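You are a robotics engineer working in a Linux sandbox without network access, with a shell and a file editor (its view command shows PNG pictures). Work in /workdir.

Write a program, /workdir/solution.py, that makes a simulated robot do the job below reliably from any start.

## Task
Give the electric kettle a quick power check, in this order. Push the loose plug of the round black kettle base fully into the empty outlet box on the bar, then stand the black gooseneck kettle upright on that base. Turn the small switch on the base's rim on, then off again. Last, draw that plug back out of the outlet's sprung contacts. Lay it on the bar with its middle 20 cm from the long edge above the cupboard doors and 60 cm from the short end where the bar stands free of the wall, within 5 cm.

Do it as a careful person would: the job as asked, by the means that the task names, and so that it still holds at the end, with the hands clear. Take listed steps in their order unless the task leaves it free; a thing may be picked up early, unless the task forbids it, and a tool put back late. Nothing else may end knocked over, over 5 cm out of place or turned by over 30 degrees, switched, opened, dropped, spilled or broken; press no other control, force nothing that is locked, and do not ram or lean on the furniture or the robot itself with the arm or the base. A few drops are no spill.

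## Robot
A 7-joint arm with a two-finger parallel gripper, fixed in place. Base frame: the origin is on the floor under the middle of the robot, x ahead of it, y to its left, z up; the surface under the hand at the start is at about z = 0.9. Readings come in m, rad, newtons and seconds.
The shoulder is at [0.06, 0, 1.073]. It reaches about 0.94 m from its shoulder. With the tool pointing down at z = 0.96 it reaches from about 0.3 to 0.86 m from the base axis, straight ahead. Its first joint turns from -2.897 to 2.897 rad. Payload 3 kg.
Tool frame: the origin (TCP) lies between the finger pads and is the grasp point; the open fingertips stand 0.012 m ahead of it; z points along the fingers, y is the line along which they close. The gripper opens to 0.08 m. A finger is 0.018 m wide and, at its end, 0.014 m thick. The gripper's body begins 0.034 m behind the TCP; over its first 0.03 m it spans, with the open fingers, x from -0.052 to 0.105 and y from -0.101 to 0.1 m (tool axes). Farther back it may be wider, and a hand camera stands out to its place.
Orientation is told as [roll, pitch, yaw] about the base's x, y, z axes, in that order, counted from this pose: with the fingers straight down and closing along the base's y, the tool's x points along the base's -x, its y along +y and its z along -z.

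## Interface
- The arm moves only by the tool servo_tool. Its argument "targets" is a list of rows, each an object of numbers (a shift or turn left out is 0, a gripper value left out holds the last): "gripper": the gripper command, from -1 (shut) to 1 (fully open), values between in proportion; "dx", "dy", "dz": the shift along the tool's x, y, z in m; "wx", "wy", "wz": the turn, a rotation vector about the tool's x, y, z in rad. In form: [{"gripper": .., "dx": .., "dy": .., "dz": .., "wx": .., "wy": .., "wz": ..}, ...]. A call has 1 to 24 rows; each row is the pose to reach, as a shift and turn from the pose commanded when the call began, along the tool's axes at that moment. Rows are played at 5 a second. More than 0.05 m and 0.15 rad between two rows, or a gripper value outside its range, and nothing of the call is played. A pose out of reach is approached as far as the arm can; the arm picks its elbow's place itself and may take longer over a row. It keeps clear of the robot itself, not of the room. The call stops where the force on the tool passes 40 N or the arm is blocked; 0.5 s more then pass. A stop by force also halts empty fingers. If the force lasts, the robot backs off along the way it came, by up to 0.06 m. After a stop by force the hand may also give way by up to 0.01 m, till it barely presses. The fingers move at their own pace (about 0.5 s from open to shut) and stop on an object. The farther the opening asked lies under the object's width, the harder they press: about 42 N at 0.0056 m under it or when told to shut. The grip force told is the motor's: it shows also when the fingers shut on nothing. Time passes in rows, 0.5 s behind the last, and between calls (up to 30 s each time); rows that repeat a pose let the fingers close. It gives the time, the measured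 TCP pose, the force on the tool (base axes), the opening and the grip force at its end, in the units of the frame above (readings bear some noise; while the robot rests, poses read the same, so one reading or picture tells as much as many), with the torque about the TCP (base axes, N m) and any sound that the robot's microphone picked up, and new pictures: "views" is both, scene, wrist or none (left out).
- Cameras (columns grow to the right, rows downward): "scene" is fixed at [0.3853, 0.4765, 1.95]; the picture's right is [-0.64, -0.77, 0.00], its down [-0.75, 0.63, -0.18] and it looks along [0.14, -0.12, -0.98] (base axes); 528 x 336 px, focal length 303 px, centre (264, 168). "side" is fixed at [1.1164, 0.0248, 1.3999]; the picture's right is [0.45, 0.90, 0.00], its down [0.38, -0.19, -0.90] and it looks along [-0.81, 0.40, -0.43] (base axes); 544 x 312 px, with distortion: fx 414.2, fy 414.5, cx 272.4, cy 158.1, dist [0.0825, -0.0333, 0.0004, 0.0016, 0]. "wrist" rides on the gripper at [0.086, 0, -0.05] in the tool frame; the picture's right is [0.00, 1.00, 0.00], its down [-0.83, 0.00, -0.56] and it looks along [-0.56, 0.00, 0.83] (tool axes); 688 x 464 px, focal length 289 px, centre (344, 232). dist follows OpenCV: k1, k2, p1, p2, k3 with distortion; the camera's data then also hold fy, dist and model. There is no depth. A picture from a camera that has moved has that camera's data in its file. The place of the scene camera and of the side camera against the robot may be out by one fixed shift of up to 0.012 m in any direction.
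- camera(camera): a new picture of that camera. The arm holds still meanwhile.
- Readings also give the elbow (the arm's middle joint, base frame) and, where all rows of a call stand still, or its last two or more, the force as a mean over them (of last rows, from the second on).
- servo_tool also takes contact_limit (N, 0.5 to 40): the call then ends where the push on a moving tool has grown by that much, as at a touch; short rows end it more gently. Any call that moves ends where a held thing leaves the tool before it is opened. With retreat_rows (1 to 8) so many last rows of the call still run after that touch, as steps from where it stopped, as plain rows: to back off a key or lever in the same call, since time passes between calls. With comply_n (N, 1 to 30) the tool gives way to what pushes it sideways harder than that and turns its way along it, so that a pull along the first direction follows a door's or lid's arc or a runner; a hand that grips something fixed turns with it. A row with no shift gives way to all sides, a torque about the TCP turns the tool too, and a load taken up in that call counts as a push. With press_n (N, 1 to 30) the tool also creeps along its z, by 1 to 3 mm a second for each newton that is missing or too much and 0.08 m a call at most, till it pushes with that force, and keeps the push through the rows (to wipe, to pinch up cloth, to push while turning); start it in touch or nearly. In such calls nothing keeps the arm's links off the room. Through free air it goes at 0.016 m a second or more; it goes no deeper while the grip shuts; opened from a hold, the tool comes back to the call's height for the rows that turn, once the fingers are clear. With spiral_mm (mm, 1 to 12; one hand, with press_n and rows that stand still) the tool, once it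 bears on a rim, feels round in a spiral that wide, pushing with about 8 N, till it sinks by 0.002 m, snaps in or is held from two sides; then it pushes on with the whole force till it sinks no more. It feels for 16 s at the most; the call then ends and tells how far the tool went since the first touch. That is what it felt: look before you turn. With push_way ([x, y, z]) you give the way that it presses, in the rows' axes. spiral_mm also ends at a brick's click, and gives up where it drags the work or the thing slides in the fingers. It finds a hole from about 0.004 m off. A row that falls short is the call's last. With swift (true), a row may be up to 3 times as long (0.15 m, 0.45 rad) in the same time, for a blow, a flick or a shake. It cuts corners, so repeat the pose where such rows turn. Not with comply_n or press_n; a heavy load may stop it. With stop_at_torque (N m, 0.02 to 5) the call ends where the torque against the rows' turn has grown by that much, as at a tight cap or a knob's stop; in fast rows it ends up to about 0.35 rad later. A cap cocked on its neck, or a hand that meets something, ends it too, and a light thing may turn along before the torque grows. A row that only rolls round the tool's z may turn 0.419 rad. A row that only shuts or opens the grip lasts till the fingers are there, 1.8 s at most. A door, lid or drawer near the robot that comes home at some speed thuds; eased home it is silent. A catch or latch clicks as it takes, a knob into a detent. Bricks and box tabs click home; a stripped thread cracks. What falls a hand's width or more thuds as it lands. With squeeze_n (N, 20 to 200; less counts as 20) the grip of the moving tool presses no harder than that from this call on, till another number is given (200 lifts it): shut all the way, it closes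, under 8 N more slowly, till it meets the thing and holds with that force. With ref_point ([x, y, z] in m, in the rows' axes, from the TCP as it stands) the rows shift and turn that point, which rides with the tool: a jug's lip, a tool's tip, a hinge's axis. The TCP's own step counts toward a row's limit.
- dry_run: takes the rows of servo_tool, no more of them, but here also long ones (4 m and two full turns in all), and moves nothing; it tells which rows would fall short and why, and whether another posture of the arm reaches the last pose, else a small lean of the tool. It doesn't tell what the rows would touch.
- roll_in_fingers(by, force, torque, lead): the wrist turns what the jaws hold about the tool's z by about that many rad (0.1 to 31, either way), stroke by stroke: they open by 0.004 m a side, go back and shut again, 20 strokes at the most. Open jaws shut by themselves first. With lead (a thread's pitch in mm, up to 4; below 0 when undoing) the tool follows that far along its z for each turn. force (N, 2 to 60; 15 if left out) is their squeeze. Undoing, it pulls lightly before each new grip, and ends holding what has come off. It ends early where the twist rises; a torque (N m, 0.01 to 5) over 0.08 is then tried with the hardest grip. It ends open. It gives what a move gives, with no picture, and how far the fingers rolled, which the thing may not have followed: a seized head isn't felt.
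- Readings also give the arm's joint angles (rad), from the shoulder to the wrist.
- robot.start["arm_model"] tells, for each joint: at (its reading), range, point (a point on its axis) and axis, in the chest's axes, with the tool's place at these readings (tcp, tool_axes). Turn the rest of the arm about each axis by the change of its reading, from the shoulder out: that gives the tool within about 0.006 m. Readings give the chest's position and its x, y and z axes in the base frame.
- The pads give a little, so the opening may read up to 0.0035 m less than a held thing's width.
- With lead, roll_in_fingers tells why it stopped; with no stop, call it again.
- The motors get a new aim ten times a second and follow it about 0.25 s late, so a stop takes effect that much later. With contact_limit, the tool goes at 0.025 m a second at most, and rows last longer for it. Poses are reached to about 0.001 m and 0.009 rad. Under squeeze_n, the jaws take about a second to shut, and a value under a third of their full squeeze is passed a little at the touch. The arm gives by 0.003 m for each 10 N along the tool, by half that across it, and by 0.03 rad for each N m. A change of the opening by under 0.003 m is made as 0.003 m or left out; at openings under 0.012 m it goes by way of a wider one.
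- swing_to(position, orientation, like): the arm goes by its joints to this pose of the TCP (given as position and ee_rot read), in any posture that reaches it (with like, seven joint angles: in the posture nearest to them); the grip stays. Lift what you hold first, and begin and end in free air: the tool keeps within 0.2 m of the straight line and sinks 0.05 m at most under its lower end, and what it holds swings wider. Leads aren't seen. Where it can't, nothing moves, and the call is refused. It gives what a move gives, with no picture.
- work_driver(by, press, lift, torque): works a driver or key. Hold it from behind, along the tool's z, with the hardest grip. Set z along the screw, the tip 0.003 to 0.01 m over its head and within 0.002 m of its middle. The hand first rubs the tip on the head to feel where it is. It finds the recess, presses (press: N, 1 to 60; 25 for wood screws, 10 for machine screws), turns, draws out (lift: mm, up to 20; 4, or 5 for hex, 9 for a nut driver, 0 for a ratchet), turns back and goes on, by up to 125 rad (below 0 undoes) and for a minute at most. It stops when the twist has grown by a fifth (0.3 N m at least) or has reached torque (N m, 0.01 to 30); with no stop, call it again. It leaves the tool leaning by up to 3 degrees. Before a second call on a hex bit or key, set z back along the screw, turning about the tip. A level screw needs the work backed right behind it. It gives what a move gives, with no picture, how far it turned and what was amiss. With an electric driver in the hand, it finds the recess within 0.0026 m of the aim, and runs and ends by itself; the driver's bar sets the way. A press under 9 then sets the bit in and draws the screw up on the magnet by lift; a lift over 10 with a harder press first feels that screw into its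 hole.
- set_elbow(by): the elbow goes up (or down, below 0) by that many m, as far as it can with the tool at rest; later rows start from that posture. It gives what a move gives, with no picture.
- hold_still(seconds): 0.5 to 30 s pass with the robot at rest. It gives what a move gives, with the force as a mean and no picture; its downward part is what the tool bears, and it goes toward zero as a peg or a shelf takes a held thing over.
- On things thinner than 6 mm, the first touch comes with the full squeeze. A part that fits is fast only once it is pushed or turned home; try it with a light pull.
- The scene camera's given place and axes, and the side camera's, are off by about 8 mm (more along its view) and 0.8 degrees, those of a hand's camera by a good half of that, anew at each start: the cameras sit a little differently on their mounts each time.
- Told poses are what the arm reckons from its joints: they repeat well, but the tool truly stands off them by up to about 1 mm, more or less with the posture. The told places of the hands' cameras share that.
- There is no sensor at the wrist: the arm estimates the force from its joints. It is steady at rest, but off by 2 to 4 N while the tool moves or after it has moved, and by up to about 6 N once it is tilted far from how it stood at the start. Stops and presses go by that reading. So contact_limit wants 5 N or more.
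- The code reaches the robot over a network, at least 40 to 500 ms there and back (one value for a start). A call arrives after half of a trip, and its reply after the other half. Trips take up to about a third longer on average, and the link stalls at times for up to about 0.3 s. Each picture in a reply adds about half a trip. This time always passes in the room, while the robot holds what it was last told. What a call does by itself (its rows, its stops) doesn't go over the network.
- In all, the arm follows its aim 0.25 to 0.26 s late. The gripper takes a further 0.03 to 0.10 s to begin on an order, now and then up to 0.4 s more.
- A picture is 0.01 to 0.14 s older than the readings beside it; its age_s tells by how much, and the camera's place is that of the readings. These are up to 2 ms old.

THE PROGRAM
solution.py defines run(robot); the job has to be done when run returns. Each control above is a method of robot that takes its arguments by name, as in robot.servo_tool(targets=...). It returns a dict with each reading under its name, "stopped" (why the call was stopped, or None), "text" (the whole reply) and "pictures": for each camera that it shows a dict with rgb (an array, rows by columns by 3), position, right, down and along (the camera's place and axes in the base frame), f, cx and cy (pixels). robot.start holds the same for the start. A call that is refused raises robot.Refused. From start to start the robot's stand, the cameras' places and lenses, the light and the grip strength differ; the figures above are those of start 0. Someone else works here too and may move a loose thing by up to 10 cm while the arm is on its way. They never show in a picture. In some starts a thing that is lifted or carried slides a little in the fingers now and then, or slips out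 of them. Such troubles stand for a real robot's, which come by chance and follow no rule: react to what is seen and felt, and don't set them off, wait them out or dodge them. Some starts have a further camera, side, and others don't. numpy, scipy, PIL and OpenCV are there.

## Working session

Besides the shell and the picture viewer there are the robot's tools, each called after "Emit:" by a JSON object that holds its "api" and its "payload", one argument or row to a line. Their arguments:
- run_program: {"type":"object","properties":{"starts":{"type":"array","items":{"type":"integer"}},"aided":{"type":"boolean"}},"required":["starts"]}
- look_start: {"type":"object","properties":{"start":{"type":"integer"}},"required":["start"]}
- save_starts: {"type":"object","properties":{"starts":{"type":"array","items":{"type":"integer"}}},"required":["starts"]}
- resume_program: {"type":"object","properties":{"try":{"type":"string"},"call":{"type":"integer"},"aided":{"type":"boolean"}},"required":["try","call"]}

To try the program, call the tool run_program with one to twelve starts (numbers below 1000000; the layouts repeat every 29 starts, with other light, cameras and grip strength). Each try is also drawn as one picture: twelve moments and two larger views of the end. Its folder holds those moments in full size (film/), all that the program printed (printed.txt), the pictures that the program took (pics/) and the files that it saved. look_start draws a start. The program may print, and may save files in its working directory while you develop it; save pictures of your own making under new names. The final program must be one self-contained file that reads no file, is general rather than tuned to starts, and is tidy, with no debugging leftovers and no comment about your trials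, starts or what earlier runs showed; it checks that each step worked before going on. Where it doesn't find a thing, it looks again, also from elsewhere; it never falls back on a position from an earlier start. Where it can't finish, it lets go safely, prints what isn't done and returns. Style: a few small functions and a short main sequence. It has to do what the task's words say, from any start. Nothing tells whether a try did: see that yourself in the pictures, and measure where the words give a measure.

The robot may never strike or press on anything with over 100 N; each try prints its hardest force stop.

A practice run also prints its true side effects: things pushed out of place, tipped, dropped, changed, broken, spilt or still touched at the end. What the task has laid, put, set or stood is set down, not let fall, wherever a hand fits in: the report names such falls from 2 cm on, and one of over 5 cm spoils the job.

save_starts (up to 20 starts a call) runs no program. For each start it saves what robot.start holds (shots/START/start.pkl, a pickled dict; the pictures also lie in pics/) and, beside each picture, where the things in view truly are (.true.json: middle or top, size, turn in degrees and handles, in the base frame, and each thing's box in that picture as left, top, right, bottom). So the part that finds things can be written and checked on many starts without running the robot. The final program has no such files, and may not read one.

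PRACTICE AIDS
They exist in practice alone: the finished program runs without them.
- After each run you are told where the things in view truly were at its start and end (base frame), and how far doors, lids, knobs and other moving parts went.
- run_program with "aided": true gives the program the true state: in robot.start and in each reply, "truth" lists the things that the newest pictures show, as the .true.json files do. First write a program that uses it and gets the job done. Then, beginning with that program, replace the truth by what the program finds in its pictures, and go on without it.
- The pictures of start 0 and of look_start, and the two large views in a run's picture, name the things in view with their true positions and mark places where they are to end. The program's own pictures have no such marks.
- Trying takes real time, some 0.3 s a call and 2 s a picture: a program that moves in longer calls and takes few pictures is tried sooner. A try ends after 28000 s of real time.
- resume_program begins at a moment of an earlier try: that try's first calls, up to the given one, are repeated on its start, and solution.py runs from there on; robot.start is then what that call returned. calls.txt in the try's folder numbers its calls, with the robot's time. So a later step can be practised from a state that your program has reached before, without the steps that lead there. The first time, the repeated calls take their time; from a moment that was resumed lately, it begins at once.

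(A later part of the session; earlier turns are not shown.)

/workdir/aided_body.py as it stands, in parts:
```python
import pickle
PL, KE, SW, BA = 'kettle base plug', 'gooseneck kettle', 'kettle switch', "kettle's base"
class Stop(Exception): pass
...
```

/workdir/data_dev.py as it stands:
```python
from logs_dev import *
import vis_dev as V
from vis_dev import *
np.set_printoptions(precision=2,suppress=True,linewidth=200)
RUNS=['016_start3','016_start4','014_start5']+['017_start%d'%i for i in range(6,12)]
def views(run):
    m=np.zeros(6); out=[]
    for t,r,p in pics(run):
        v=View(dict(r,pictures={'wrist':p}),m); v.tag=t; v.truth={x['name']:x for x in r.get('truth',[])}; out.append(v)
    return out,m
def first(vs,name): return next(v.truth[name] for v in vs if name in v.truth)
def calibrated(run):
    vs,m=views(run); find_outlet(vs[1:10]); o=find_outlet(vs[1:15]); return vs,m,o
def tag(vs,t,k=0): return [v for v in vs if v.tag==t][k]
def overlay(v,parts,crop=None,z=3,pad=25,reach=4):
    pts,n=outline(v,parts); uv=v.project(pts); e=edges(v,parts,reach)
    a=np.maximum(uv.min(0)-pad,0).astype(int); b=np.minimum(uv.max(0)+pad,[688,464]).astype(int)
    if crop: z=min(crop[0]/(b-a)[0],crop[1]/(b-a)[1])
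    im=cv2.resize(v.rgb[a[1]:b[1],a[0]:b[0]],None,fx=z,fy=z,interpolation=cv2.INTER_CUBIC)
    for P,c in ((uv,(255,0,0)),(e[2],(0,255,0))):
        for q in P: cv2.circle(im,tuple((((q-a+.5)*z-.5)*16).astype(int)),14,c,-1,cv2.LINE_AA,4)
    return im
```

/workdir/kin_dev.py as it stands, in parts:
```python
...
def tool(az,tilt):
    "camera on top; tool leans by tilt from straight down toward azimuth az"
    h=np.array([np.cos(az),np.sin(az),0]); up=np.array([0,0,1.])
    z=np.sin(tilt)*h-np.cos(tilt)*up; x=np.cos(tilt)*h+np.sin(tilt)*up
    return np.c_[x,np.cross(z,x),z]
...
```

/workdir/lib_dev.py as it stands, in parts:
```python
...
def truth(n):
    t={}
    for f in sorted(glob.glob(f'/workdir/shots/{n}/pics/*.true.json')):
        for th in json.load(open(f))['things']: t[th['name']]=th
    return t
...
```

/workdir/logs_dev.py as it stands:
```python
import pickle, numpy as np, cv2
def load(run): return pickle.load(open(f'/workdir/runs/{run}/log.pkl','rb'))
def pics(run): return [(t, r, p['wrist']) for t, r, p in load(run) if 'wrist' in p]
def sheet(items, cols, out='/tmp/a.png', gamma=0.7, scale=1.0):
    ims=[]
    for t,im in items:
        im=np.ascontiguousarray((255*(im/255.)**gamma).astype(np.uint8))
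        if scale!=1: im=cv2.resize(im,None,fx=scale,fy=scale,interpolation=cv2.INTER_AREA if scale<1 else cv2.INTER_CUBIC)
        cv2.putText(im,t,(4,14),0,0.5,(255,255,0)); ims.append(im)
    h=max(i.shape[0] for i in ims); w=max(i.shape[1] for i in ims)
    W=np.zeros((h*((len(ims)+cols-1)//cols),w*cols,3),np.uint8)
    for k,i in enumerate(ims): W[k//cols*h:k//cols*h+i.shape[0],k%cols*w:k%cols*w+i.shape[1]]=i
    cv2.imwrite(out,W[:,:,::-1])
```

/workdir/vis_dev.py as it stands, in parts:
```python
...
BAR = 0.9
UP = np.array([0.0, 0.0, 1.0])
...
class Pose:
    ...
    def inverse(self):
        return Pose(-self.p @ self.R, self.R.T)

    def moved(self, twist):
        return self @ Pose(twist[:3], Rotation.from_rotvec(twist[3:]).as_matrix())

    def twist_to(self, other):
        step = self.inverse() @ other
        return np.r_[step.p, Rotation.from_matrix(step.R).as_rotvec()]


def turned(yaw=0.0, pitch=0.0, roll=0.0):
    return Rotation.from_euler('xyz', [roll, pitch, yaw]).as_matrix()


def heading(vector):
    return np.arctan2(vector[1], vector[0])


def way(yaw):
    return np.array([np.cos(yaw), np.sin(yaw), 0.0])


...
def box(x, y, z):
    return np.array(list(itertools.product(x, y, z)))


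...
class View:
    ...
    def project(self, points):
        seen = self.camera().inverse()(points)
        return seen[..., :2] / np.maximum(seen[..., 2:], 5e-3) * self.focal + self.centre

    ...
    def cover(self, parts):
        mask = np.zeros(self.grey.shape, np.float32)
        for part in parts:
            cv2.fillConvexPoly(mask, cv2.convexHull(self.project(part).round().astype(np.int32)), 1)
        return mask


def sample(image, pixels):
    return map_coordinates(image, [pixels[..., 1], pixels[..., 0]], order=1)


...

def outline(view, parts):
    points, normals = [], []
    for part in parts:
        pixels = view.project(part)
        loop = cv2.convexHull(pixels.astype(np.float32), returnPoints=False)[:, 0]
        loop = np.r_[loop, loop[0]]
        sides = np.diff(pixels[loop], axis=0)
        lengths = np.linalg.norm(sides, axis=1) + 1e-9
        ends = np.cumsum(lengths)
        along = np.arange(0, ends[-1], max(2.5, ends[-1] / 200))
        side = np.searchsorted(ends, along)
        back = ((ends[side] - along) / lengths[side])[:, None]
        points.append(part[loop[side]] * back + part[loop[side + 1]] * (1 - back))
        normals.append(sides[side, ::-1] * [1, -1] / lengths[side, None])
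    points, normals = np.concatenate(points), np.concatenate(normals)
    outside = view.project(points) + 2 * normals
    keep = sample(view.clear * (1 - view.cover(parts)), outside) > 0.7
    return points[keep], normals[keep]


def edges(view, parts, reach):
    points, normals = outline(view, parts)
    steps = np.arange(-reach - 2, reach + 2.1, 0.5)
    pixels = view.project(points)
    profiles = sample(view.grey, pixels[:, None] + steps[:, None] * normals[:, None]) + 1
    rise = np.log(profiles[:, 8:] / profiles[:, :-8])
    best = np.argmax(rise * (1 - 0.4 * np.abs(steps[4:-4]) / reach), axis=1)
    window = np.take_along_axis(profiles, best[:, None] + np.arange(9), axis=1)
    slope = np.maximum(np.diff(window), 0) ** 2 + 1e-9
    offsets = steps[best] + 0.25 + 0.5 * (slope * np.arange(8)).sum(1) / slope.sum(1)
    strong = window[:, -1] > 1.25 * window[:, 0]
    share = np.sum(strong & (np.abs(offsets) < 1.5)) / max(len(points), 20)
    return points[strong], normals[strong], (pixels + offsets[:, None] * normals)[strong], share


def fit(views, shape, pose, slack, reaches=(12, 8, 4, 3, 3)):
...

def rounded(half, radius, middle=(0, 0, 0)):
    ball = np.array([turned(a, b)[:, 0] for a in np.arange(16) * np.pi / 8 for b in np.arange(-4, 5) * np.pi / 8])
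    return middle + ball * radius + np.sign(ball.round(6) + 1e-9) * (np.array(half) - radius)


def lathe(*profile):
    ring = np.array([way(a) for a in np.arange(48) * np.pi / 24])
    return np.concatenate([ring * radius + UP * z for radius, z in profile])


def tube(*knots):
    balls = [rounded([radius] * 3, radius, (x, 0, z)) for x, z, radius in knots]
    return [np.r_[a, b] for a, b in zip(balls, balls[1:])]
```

View /tmp/a.png

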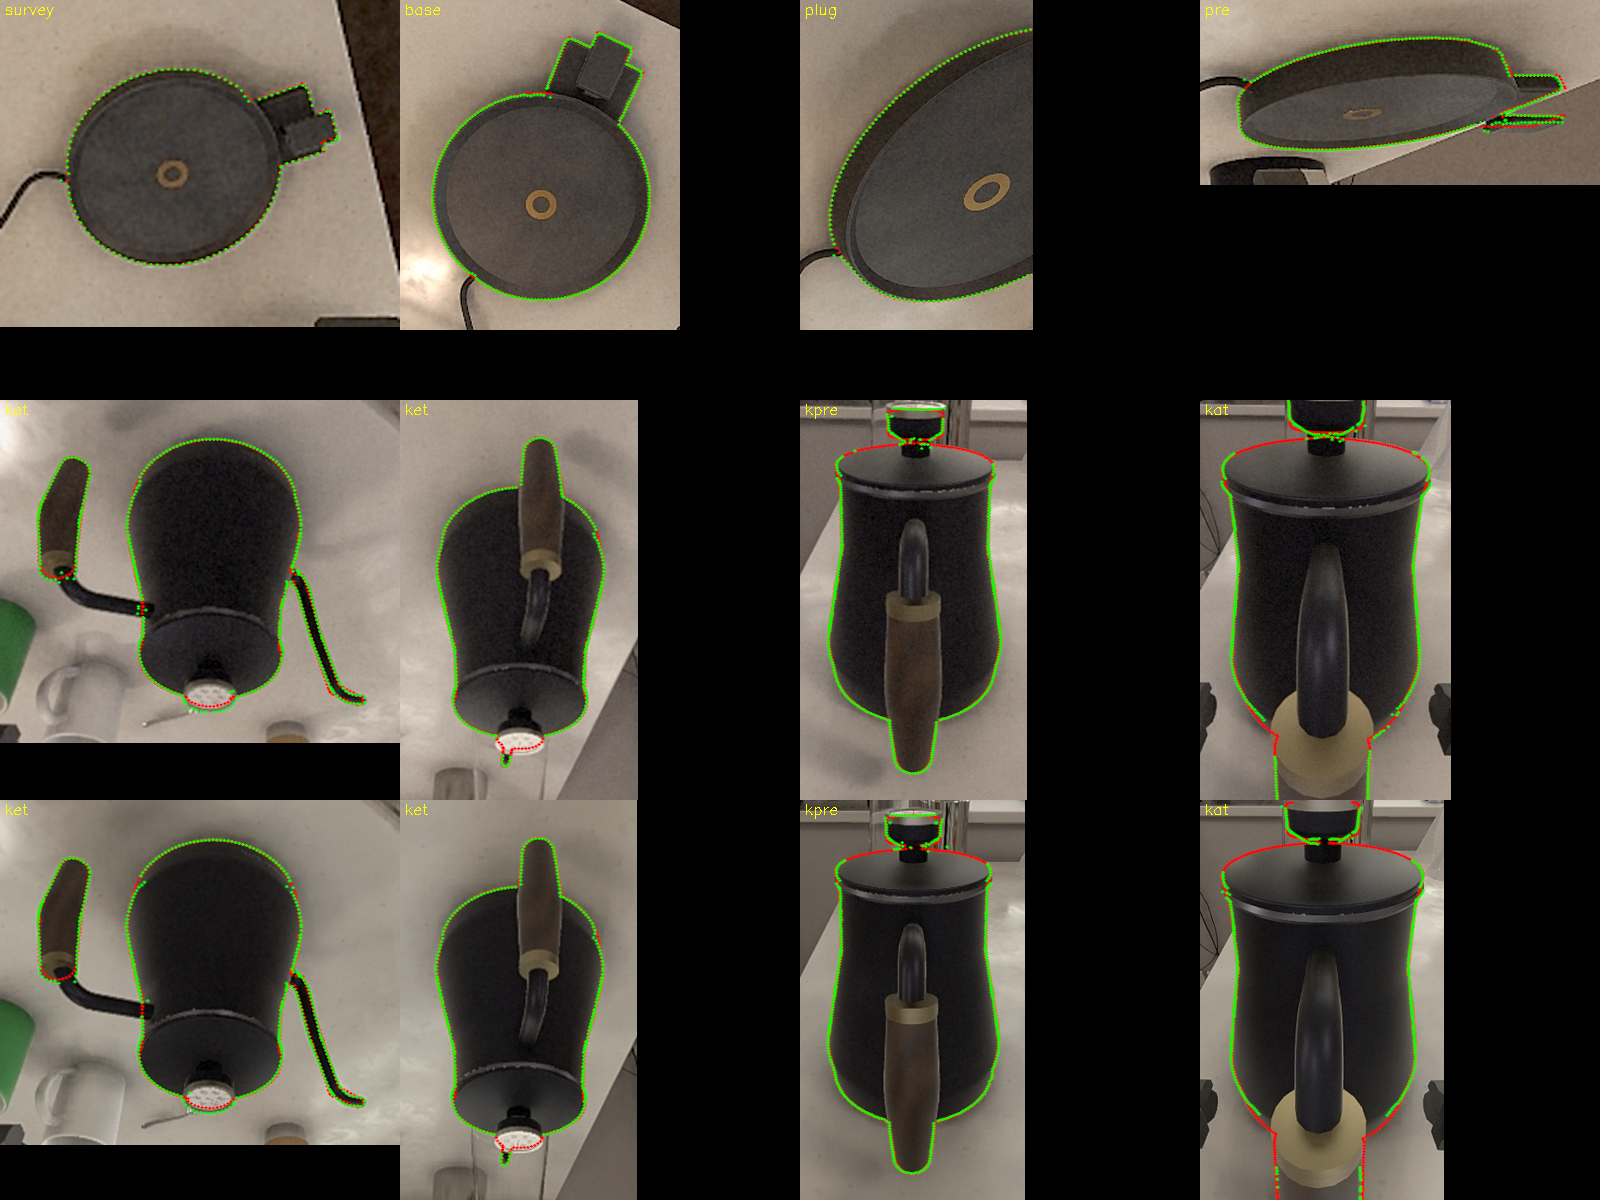

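```bash
cd /workdir; cat >> vis_dev.py <<'E'


PLUG = [rounded((0.020, 0.018, 0.012), 0.0066)] + tube((0.018, 0.002, 0.0056), (0.029, 0.002, 0.0056))
DISC = lathe((0.082, 0.001), (0.083, 0.022))
TAB = box((0.075, 0.1175), (-0.029, 0.029), (0.0, 0.0095))
PADDLE = box((0.088, 0.126), (-0.0125, 0.0125), (0.0225, 0.0265))
BASE = [DISC, TAB, PADDLE]
BELLY = [(0.070, 0.002), (0.0708, 0.02), (0.0695, 0.031), (0.0662, 0.044), (0.0573, 0.074), (0.0477, 0.104),
         (0.0441, 0.129), (0.0419, 0.149)]
POT = ([lathe(*BELLY[:4])] + [lathe(*BELLY[i:i + 2]) for i in range(3, 7)]
       + [lathe((0.043, 0.146), (0.043, 0.152), (0.01, 0.159)), lathe((0.0141, 0.165), (0.0141, 0.174))])
HANDLE = tube((-0.115, 0.042, 0.010), (-0.112, 0.088, 0.0124), (-0.103, 0.124, 0.010))
SPOUT = tube((0.090, 0.03, 0.005), (0.101, 0.089, 0.0045), (0.1095, 0.132, 0.004), (0.134, 0.133, 0.0035))
KETTLE = POT + HANDLE + SPOUT
E
sed -i 's/window\[:, -1\] > 1.25/window[:, -1] > 1.15/' vis_dev.py
python - <<'E'
from data_dev import *
import time
items=[]
for run in RUNS[:2]+RUNS[3:]:
    vs,m,o=calibrated(run); t=first(vs,"gooseneck kettle")
    k,q=fit([tag(vs,'ket',0),tag(vs,'ket',1),tag(vs,'kpre')],KETTLE,Pose(np.array(t['centre'])-[0,0.007,0.075],turned(np.pi/2)),np.r_[0.01,0.01,0.001,0,0,0.2])
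    print(run,(k.p-np.array(t['centre'])+[0,0.007,0.075])*1000,np.round(q,2),end=' | ')
    held=tag(vs,'kat').tool.inverse()@k
    for tg in ('kgrip','klift','kover','kdown'):
        v=tag(vs,tg); t0=time.time(); p,q=fit([v],POT,v.tool@held,np.r_[0.01,0.01,0.01,0.1,0.1,0],(24,16,10,6,4,3))
        t=v.truth['gooseneck kettle']; c=np.array(t['centre'])
        print(tg,((p([0.0,0,0.075])+0.007*way(np.radians(t['yaw']))-c)*1000).round(1),'tilt',np.degrees(np.arccos(p.R[2,2])).round(1),t['tilt'],round(q[0],2),end=' ')
        if run in('017_start8','017_start10') : items.append((tg,overlay(v,[p(x) for x in POT],(380,420))))
    print()
sheet(items,4)
for run in RUNS:
    vs,m,o=calibrated(run); t=first(vs,"kettle base plug")
    k,q=fit([tag(vs,'plug'),tag(vs,'pre')],PLUG,Pose(np.r_[t['centre'][:2],0.931],turned(np.pi/2)),np.r_[0.01,0.01,0.003,0.03,0.2,0.2])
    held=tag(vs,'at').tool.inverse()@k; print(run,np.round(q,2),end=' ')
    for tg in ('at','lift','mid','front','near'):
        v=tag(vs,tg); p,q=fit([v],PLUG[:1],v.tool@held,np.r_[0.003,0.002,0.003,0.01,0.05,0.01],(10,6,4,3))
        print(tg,((v.tool@held).twist_to(p)*[1000,1000,1000,57,57,57])[[0,1,2,4]].round(1),round(q[0],2),end=' ')
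    print('tip-hole',(p([0,0,-0.031])-o.p)*1000, 'true',(np.array(v.truth['kettle base plug']['centre'])+[0.022,0,0]-first(vs,'socket')['centre'])*1000)
E
```

```text
016_start3 [ 0.47 -0.91 -0.68] [0.88 0.93 0.86] | kgrip [ 0.9 -0.7 -0.2] tilt 0.5 0 0.72 klift [ 1.1 -1.  -0.8] tilt 1.1 1 0.69 kover [ 0.2 -0.5  0.1] tilt 0.3 1 0.71 kdown [ 0.9 -0.4 -0.4] tilt 0.9 0 0.67 
016_start4 [ 0.09 -0.45 -0.9 ] [0.91 0.92 0.83] | kgrip [ 0.5  0.6 -0. ] tilt 0.6 0 0.7 klift [-0.1 -0.2 -1.4] tilt 0.4 1 0.69 kover [ 0.5  1.4 -0.9] tilt 0.2 1 0.66 kdown [ 0.4  0.3 -0.5] tilt 1.1 0 0.7 
017_start6 [-0.49 -1.28 -0.73] [0.89 0.92 0.85] | kgrip [-0.7 -1.  -0.5] tilt 0.3 0 0.8 klift [-0.3 -1.3 -0.6] tilt 2.1 1 0.74 kover [-1.2  0.2  0.1] tilt 1.2 2 0.8 kdown [-3.1 -8.6 -3.2] tilt 8.3 1 0.49 
017_start7 [ 0.59  0.17 -0.09] [0.86 0.89 0.85] | kgrip [1.2 1.  0.3] tilt 0.6 0 0.79 klift [0.9 0.4 0.9] tilt 1.0 1 0.7 kover [ 1.2  2.1 -0.1] tilt 0.8 1 0.73 kdown [1.3 1.6 0.2] tilt 0.7 0 0.75 
017_start8 [-0.02 -0.31 -1.09] [0.88 0.93 0.85] | kgrip [ 0.4  0.6 -0.4] tilt 0.2 0 0.75 klift [ 0.5 -1.2 -1.3] tilt 1.0 0 0.71 kover [ 1.3  8.1 10.8] tilt 6.3 6 0.39 kdown [ 1.5  7.  11.2] tilt 4.3 3 0.37 
017_start9 [ 0.75  1.07 -0.54] [0.89 0.93 0.88] | kgrip [ 1.   1.7 -0.1] tilt 0.3 0 0.77 klift [ 0.7  1.6 -0.4] tilt 2.2 2 0.75 kover [ 1.1  2.9 -0.5] tilt 1.6 2 0.8 kdown [ 1.6  3.2 -0.9] tilt 0.4 0 0.82 
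017_start10 [ 0.78  0.38 -1.8 ] [0.88 0.92 0.85] | kgrip [ 0.7  1.4 -1.7] tilt 0.5 0 0.71 klift [ 0.4  1.2 -1.4] tilt 1.8 1 0.68 kover [ 0.9  2.1 -1.2] tilt 3.8 4 0.72 kdown [ 1.9  1.8 -2.1] tilt 1.8 2 0.71 
017_start11 [-1.03  0.63 -0.5 ] [0.89 0.93 0.87] | kgrip [-0.6  1.2  0.6] tilt 0.7 0 0.77 klift [-0.7  0.1  0.3] tilt 1.9 1 0.78 kover [0.4 2.4 0.7] tilt 1.3 1 0.81 kdown [-0.2  2.2  0.7] tilt 0.8 0 0.81 
016_start3 [0.94 0.96] at [-0.6  0.1  0.1  1.1] 1.0 lift [-0.8  0.1 -0.3  1.2] 1.0 mid [-0.   0.9 -0.8  0.6] 1.0 front [ 0.8  1.3 -0.4  1.2] 1.0 near [ 1.   1.5 -0.4  1.3] 1.0 tip-hole [-5.92 -0.25  0.82] true [-17.   0.   0.]
016_start4 [0.95 0.94] at [-0.4  0.   0.2  0.3] 0.86 lift [-0.3  0.6 -0.   0.1] 0.99 mid [ 1.4  1.2 -0.7 -0.2] 1.0 front [1.6 1.5 0.1 1.2] 0.98 near [1.7 1.4 0.5 0.3] 0.98 tip-hole [-5.38 -0.49  0.56] true [-16.   0.   0.]
014_start5 [0.93 0.96] at [-0.1  0.4 -0.7  4.3] 1.0 lift [-1.   0.7  0.6 -0.8] 0.97 mid [0.1 0.7 0.  0.6] 1.0 front [0.4 0.9 0.3 0.5] 1.0 near [0.5 1.3 0.5 0.2] 1.0 tip-hole [-4.99 -1.36  0.85] true [-16.  -1.   0.]
017_start6 [0.93 0.97] at [-0.9  0.  -0.1  1.7] 0.9 lift [-1.5 -0.5  0.4 -0.4] 0.75 mid [-0.4 -0.4  0.7  0.8] 0.63 front [-0.8 -0.7  1.7  0.8] 0.99 near [-0.2 -0.8  1.7  0.8] 0.99 tip-hole [-5.92  0.31  0.9 ] true [-16.   1.  -1.]
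017_start7 [0.95 0.97] at [-0.4  0.3 -0.1  1.2] 0.89 lift [-0.1  0.9 -0.4  0.8] 0.99 mid [-0.1  1.3 -0.8  2. ] 1.0 front [ 0.4  1.8 -0.3  1.9] 1.0 near [ 1.1  1.7 -0.1  0.6] 0.98 tip-hole [-4.23 -1.59  0.16] true [-16.  -1.  -1.]
017_start8 [0.94 0.96] at [-0.8 -0.  -1.   4.5] 0.99 lift [-1.2  0.   1.2 -0.2] 0.98 mid [-0.4 -0.5  0.9  0. ] 1.0 front [-0.3  0.4  1.2 -0.3] 1.0 near [ 0.3  0.4  0.8 -0.1] 1.0 tip-hole [-5.65 -0.09 -0.27] true [-16.   0.  -1.]
017_start9 [0.94 0.95] at [ 0.2  0.4 -1.   3.6] 0.96 lift [-0.2  0.5 -0.4 -0.7] 0.9 mid [ 0.6 -0.  -0.3  0. ] 1.0 front [-0.   0.4  0.4 -0.7] 1.0 near [ 0.6  0.2  0.3 -0.5] 1.0 tip-hole [-4.39  0.39  0.06] true [-15.   1.   0.]
017_start10 [0.93 0.95] at [ 0.4  0.1 -1.3  3.4] 1.0 lift [-0.2 -0.2 -0.2 -0.3] 0.99 mid [ 1.2  0.6 -1.   0.9] 1.0 front [ 1.9  1.3 -0.1 -0.2] 1.0 near [ 2.1  1.  -0.3  0.1] 1.0 tip-hole [-5.47 -0.54  0.75] true [-16.  -1.   0.]
017_start11 [0.93 0.97] at [-0.2 -0.2 -0.8  4.2] 0.91 lift [-0.8  0.2 -0.   0.8] 0.97 mid [ 0.9 -0.1  0.3  1.4] 1.0 front [ 0.1 -0.5  1.3  0.7] 1.0 near [ 0.5 -0.3  0.9  1. ] 1.0 tip-hole [-5.42 -1.03  1.52] true [-16.   0.   1.]
```

View /tmp/a.png

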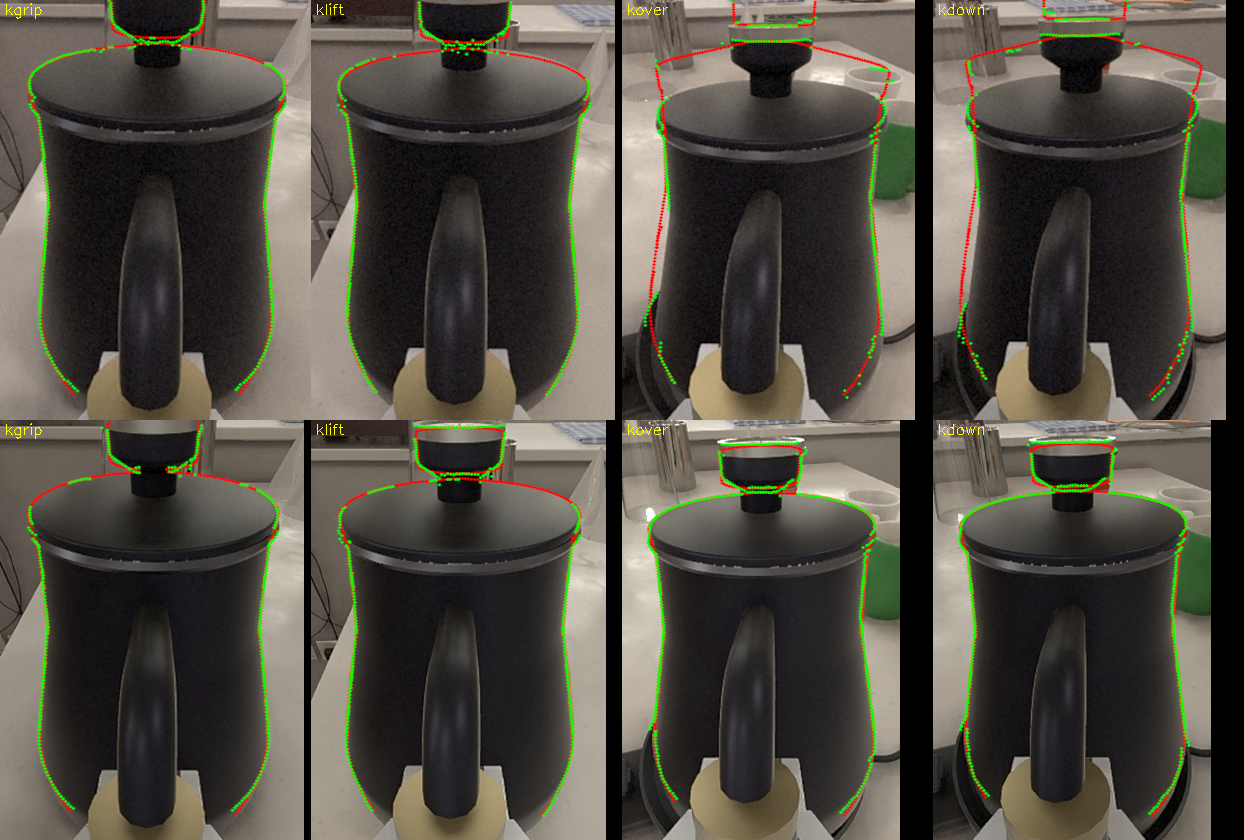

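```bash
cd /workdir; python - <<'E'
s=open('vis_dev.py').read()
a=s.index('def outline('); b=s.index('def rounded(')
s=s[:a]+'''def outline(view, parts, hidden):
    points, normals = [], []
    for part in parts:
        pixels = view.project(part)
        loop = cv2.convexHull(pixels.astype(np.float32), returnPoints=False)[:, 0]
        loop = np.r_[loop, loop[0]]
        sides = np.diff(pixels[loop], axis=0)
        lengths = np.linalg.norm(sides, axis=1) + 1e-9
        ends = np.cumsum(lengths)
        along = np.arange(0, ends[-1], max(2.5, ends[-1] / 200))
        side = np.searchsorted(ends, along)
        back = ((ends[side] - along) / lengths[side])[:, None]
        points.append(part[loop[side]] * back + part[loop[side + 1]] * (1 - back))
        normals.append(sides[side, ::-1] * [1, -1] / lengths[side, None])
    points, normals = np.concatenate(points), np.concatenate(normals)
    free = view.clear * (1 - view.cover([*parts, *hidden]))
    keep = sample(free, view.project(points) + 2 * normals) > 0.7
    return points[keep], normals[keep]


def edges(view, parts, reach, hidden=()):
    points, normals = outline(view, parts, hidden)
    steps = np.arange(-reach - 2, reach + 2.1, 0.5)
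    pixels = view.project(points)
    profiles = sample(view.grey, pixels[:, None] + steps[:, None] * normals[:, None]) + 1
    rise = np.log(profiles[:, 8:] / profiles[:, :-8])
    best = np.argmax(rise * (1 - 0.4 * np.abs(steps[4:-4]) / reach), axis=1)
    window = np.take_along_axis(profiles, best[:, None] + np.arange(9), axis=1)
    slope = np.maximum(np.diff(window), 0) ** 2 + 1e-9
    offsets = steps[best] + 0.25 + 0.5 * (slope * np.arange(8)).sum(1) / slope.sum(1)
    return points, normals, pixels + offsets[:, None] * normals, window[:, -1] > 1.15 * window[:, 0]


def match(views, shape, pose, hidden=(), within=1.5):
    hits = []
    for view in views:
        points, _, found, strong = edges(view, [pose(part) for part in shape], 2 * within, hidden)
        hits.extend(strong & (np.linalg.norm(found - view.project(points), axis=1) < within))
    return np.sum(hits) / max(len(hits), 30)


def fit(views, shape, pose, slack, hidden=(), reaches=(12, 8, 4, 3)):
    x = np.zeros(6)
    for reach in reaches:
        now = pose.moved(x * slack)
        marks = [edges(view, [now(part) for part in shape], reach, hidden) for view in views]

        def misfit(x):
            move = pose.moved(x * slack) @ now.inverse()
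            errors = np.concatenate([((view.project(move(points)) - found) * normals).sum(1) * strong
                                     for view, (points, normals, found, strong) in zip(views, marks)])
            return np.r_[np.arctan(errors * 3 / reach) * reach / 3, x]

        x = least_squares(misfit, x, method='lm', max_nfev=40).x
    return pose.moved(x * slack)


CELL = 0.005
GRID = np.stack(np.meshgrid(np.arange(-0.1, 1.1, CELL), np.arange(-1.1, 1.2, CELL), [0], indexing='ij'), -1)[:, :, 0]


def plan(views, z):
    layers = []
    for view in views:
        pixels = view.project(GRID + UP * z)
        layers.append(np.ma.array(np.log(sample(view.grey, pixels) + 1), mask=sample(view.clear, pixels) < 0.99))
    return np.ma.median(np.ma.stack(layers), axis=0)


def blur(image, kernel):
    weight = cv2.filter2D(1.0 - np.ma.getmaskarray(image), -1, kernel / kernel.sum())
    return np.ma.array(cv2.filter2D(image.filled(0), -1, kernel / kernel.sum()), mask=weight < 0.6) / weight


def dark_spots(views, z, radius, near, within, count=3):
    light = plan(views, z)
    size = int(radius / CELL) + 6
    distance = np.hypot(*np.ogrid[-size:size + 1, -size:size + 1]) * CELL
    ring = (distance > radius + 0.01) & (distance < radius + 0.025)
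    score = (blur(light, ring) - blur(light, distance < radius)).filled(0)
    score *= np.linalg.norm(GRID[..., :2] - near[:2], axis=2) < within
    for _ in range(count):
        spot = GRID.reshape(-1, 3)[score.argmax()]
        if score.max() > 0.2:
            yield spot
        score *= np.linalg.norm(GRID - spot, axis=2) > 1.5 * radius


def find(views, thing, near=np.zeros(3), within=1.05):
    poses = []
    for spot in dark_spots(views, BAR + thing.waist, thing.radius, near, within):
        for rest in thing.rests:
            pose = fit(views, thing.core, Pose(spot) @ rest, [0.02, 0.02, 0, 0, 0, 0], reaches=(20, 10, 5))
            turns = [Pose(pose.p, turned(yaw) @ pose.R) for yaw in np.arange(24) * np.pi / 12]
            turns.sort(key=lambda turn: -match(views, thing.shape, turn, within=3))
            poses += [fit(views, thing.shape, turn, thing.slack) for turn in turns[:thing.seeds]]
    best = max(poses, key=lambda pose: match(views, thing.shape, pose), default=None)
    find.q = sorted([round(float(match(views, thing.shape, pose)), 2) for pose in poses])[::-1]
    return best if best and match(views, thing.shape, best) > 0.7 else None


def find_corner(views, base):
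    light = plan(views, BAR)
    slope = np.stack([cv2.Sobel(light.filled(np.nan), -1, *order, ksize=5) for order in ((0, 1), (1, 0))], -1)
    steep = np.linalg.norm(np.nan_to_num(slope), axis=2) > 10
    places, slopes = GRID[steep], slope[steep] / np.linalg.norm(slope[steep], axis=1)[:, None]
    lines = []
    for yaw in heading(base.p) + np.radians(np.arange(-80, 80, 0.25)):
        depth = places @ way(yaw)
        along = (slopes @ way(yaw)[:2] > 0.95) & (depth > 0.05) & (depth < base.p @ way(yaw) - 0.05)
        votes = np.convolve(np.bincount((depth[along] / CELL).astype(int), minlength=3), [1, 2, 1], 'same')
        lines.append((votes.max(), yaw, (votes.argmax() + 0.5) * CELL))
    votes, yaw, depth = max(lines)
    edge = Pose(way(yaw) * depth, turned(yaw))
    run = np.arange(-1.2, 1.2, CELL)
    strip = edge(np.c_[run * 0 + 0.02, run, run * 0])
    profile = sample(light.filled(np.nan), (strip - GRID[0, 0])[:, 1::-1] / CELL)
    profile[profile == 0] = np.nan
    total = np.cumsum(np.nan_to_num(profile - np.nanpercentile(profile, 75) + 0.9))
    low, high = total[0] - total.min(), total.max() - total[-1]
    find_corner.q = votes, low, high
    end, inward = (total.argmin(), 1) if low > high else (total.argmax(), -1)
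    return edge([0, run[end], BAR]), edge.R[:, 0], edge.R[:, 1] * inward


'''+s[b:]
s+='''
from collections import namedtuple
Thing = namedtuple('Thing', 'shape core waist radius rests slack seeds')
T_BASE = Thing(BASE, [DISC], 0.015, 0.078, [Pose(UP * BAR)], [0.01, 0.01, 0.0005, 0, 0, 0.2], 1)
T_KETTLE = Thing(KETTLE, POT, 0.04, 0.06, [Pose(UP * BAR)], [0.01, 0.01, 0.0005, 0, 0, 0.2], 1)
T_PLUG = Thing(PLUG, PLUG[:1], 0.03, 0.016, [Pose(UP * (BAR + 0.031)), Pose(UP * (BAR + 0.027), turned(pitch=0.5))], [0.01, 0.01, 0.003, 0.05, 0.2, 0.2], 3)
'''
open('vis_dev.py','w').write(s)
d=open('data_dev.py').read()
d=d.replace("outline(v,parts)","outline(v,parts,())").replace("(e[2],(0,255,0))","(e[2][e[3]],(0,255,0))")
open('data_dev.py','w').write(d)
E
python - <<'E'
from data_dev import *
import time
def rep(p,ref): 
    return None if p is None else (((p.p-ref)*1000).round(1).tolist(),np.degrees(Rotation.from_matrix(p.R).as_euler('xyz')).round().tolist(),find.q[:4])
for run in RUNS:
    vs,m,o=calibrated(run); S=vs[1:5]; t0=time.time()
    b=find(S,T_BASE); print(run,'base',rep(b,np.array(first(vs,"kettle's base")['top'])-[0,0,.018]),round(time.time()-t0,1))
    k=find(S,T_KETTLE); print('   kettle',rep(k,np.array(first(vs,"gooseneck kettle")['centre'])-[0,0.007,.075]),round(time.time()-t0,1))
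    p=find(S,T_PLUG,b.p,0.36); print('   plug',rep(p,np.array(first(vs,"kettle base plug")['centre'])+[0,0,.01]),round(time.time()-t0,1))
    c,u,v=find_corner(S,b); print('   corner',((c-np.array(first(vs,'socket')['centre'])+[0.726,0.34,0])*1000)[:2].round(),u.round(3),v.round(3),np.round(find_corner.q,1),round(time.time()-t0,1))
E
```

```text
016_start3 base ([-0.5, -0.4, 0.8], [0.0, 0.0, -180.0], [0.99, 0.46, 0.3]) 1.4
   kettle ([-1.4, -1.4, 0.6], [0.0, 0.0, 90.0], [0.92, 0.92, 0.27]) 4.0
   plug ([-1.3, -0.5, 1.3], [1.0, 0.0, 90.0], [1.0, 1.0, 0.99, 0.81]) 8.9
   corner [ 279. -354.] [1. 0. 0.] [-0.  1.  0.] [1143.    36.6    0. ] 9.2
016_start4 base ([0.4, -0.1, -0.6], [0.0, 0.0, -180.0], [0.99, 0.4, 0.23]) 1.8
   kettle ([0.1, 0.5, -1.1], [0.0, 0.0, 90.0], [0.92, 0.92, 0.29]) 4.2
   plug ([0.7, 0.4, -0.9], [1.0, 2.0, 90.0], [1.0, 1.0, 1.0, 0.86]) 8.8
   corner [ 279. -354.] [1. 0. 0.] [-0.  1.  0.] [906.   49.5   0. ] 9.1
014_start5 base ([1.8, 0.0, -0.8], [0.0, 0.0, 180.0], [0.98, 0.4, 0.27]) 1.4
   kettle ([1.8, 0.1, -1.4], [0.0, 0.0, 90.0], [0.96, 0.96, 0.31]) 3.9
   plug ([1.7, 0.7, -1.9], [3.0, 2.0, 90.0], [1.0, 0.99, 0.99, 0.99]) 8.6
   corner [ 284. -349.] [1. 0. 0.] [-0.  1.  0.] [969.   48.1   0. ] 8.8
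017_start6 base ([-0.4, -1.0, -0.6], [0.0, 0.0, 180.0], [0.98, 0.39, 0.28]) 1.5
   kettle ([-0.5, -1.2, -0.1], [0.0, 0.0, 90.0], [0.92, 0.92, 0.18]) 4.7
   plug ([-0.8, -0.7, -2.1], [2.0, -1.0, 90.0], [0.99, 0.98, 0.98, 0.98]) 9.4
   corner [ 279. -354.] [1. 0. 0.] [-0.  1.  0.] [1029.    30.6    0. ] 9.6
017_start7 base ([0.2, -0.0, 0.4], [0.0, 0.0, -180.0], [0.99, 0.45, 0.26]) 1.8
   kettle ([-0.7, -0.1, -0.3], [0.0, 0.0, 90.0], [0.94, 0.94, 0.27]) 4.4
   plug ([-0.0, 0.8, 0.8], [1.0, 0.0, 90.0], [1.0, 1.0, 0.84, 0.83]) 9.5
   corner [ 284. -354.] [1. 0. 0.] [-0.  1.  0.] [922.   49.6   0.3] 9.7
017_start8 base ([0.2, 0.2, -0.8], [0.0, 0.0, 180.0], [0.99, 0.48, 0.28]) 1.7
   kettle ([0.0, 0.8, -1.0], [0.0, 0.0, 90.0], [0.96, 0.96, 0.23]) 4.6
   plug ([0.6, -0.3, -1.2], [1.0, 0.0, 90.0], [0.99, 0.99, 0.99, 0.98]) 10.4
   corner [ 278. -355.] [1. 0. 0.] [-0.  1.  0.] [937.   40.1   0. ] 10.6
017_start9 base ([1.1, 1.0, -0.3], [0.0, 0.0, -180.0], [0.99, 0.41, 0.27]) 1.6
   kettle ([1.2, 1.3, -0.6], [0.0, 0.0, 90.0], [0.92, 0.92, 0.15]) 4.0
   plug ([1.5, 1.5, -1.6], [1.0, -0.0, 91.0], [1.0, 1.0, 1.0, 1.0]) 7.1
   corner [ 284. -349.] [1. 0. 0.] [-0.  1.  0.] [1115.    34.8    0. ] 7.2
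017_start10 base ([1.2, 0.2, -1.5], [0.0, 0.0, 180.0], [0.99, 0.51, 0.26]) 1.0
   kettle ([1.1, 0.3, -1.3], [0.0, 0.0, 90.0], [0.93, 0.93, 0.28]) 3.2
   plug ([1.5, 1.1, -3.1], [1.0, -1.0, 91.0], [1.0, 1.0, 1.0, 0.82]) 8.0
   corner [ 284. -354.] [1. 0. 0.] [-0.  1.  0.] [918.   41.6   0. ] 8.3
017_start11 base ([-0.8, 0.6, 0.2], [0.0, 0.0, -180.0], [0.99, 0.43, 0.27]) 1.3
   kettle ([-2.6, 0.7, -0.3], [0.0, 0.0, 90.0], [0.94, 0.94, 0.24]) 3.5
   plug ([-1.1, 0.5, -0.1], [2.0, 3.0, 88.0], [0.99, 0.99, 0.99, 0.84]) 7.9
   corner [ 279. -354.] [1. 0. 0.] [-0.  1.  0.] [955.   47.5   0. ] 8.0
```

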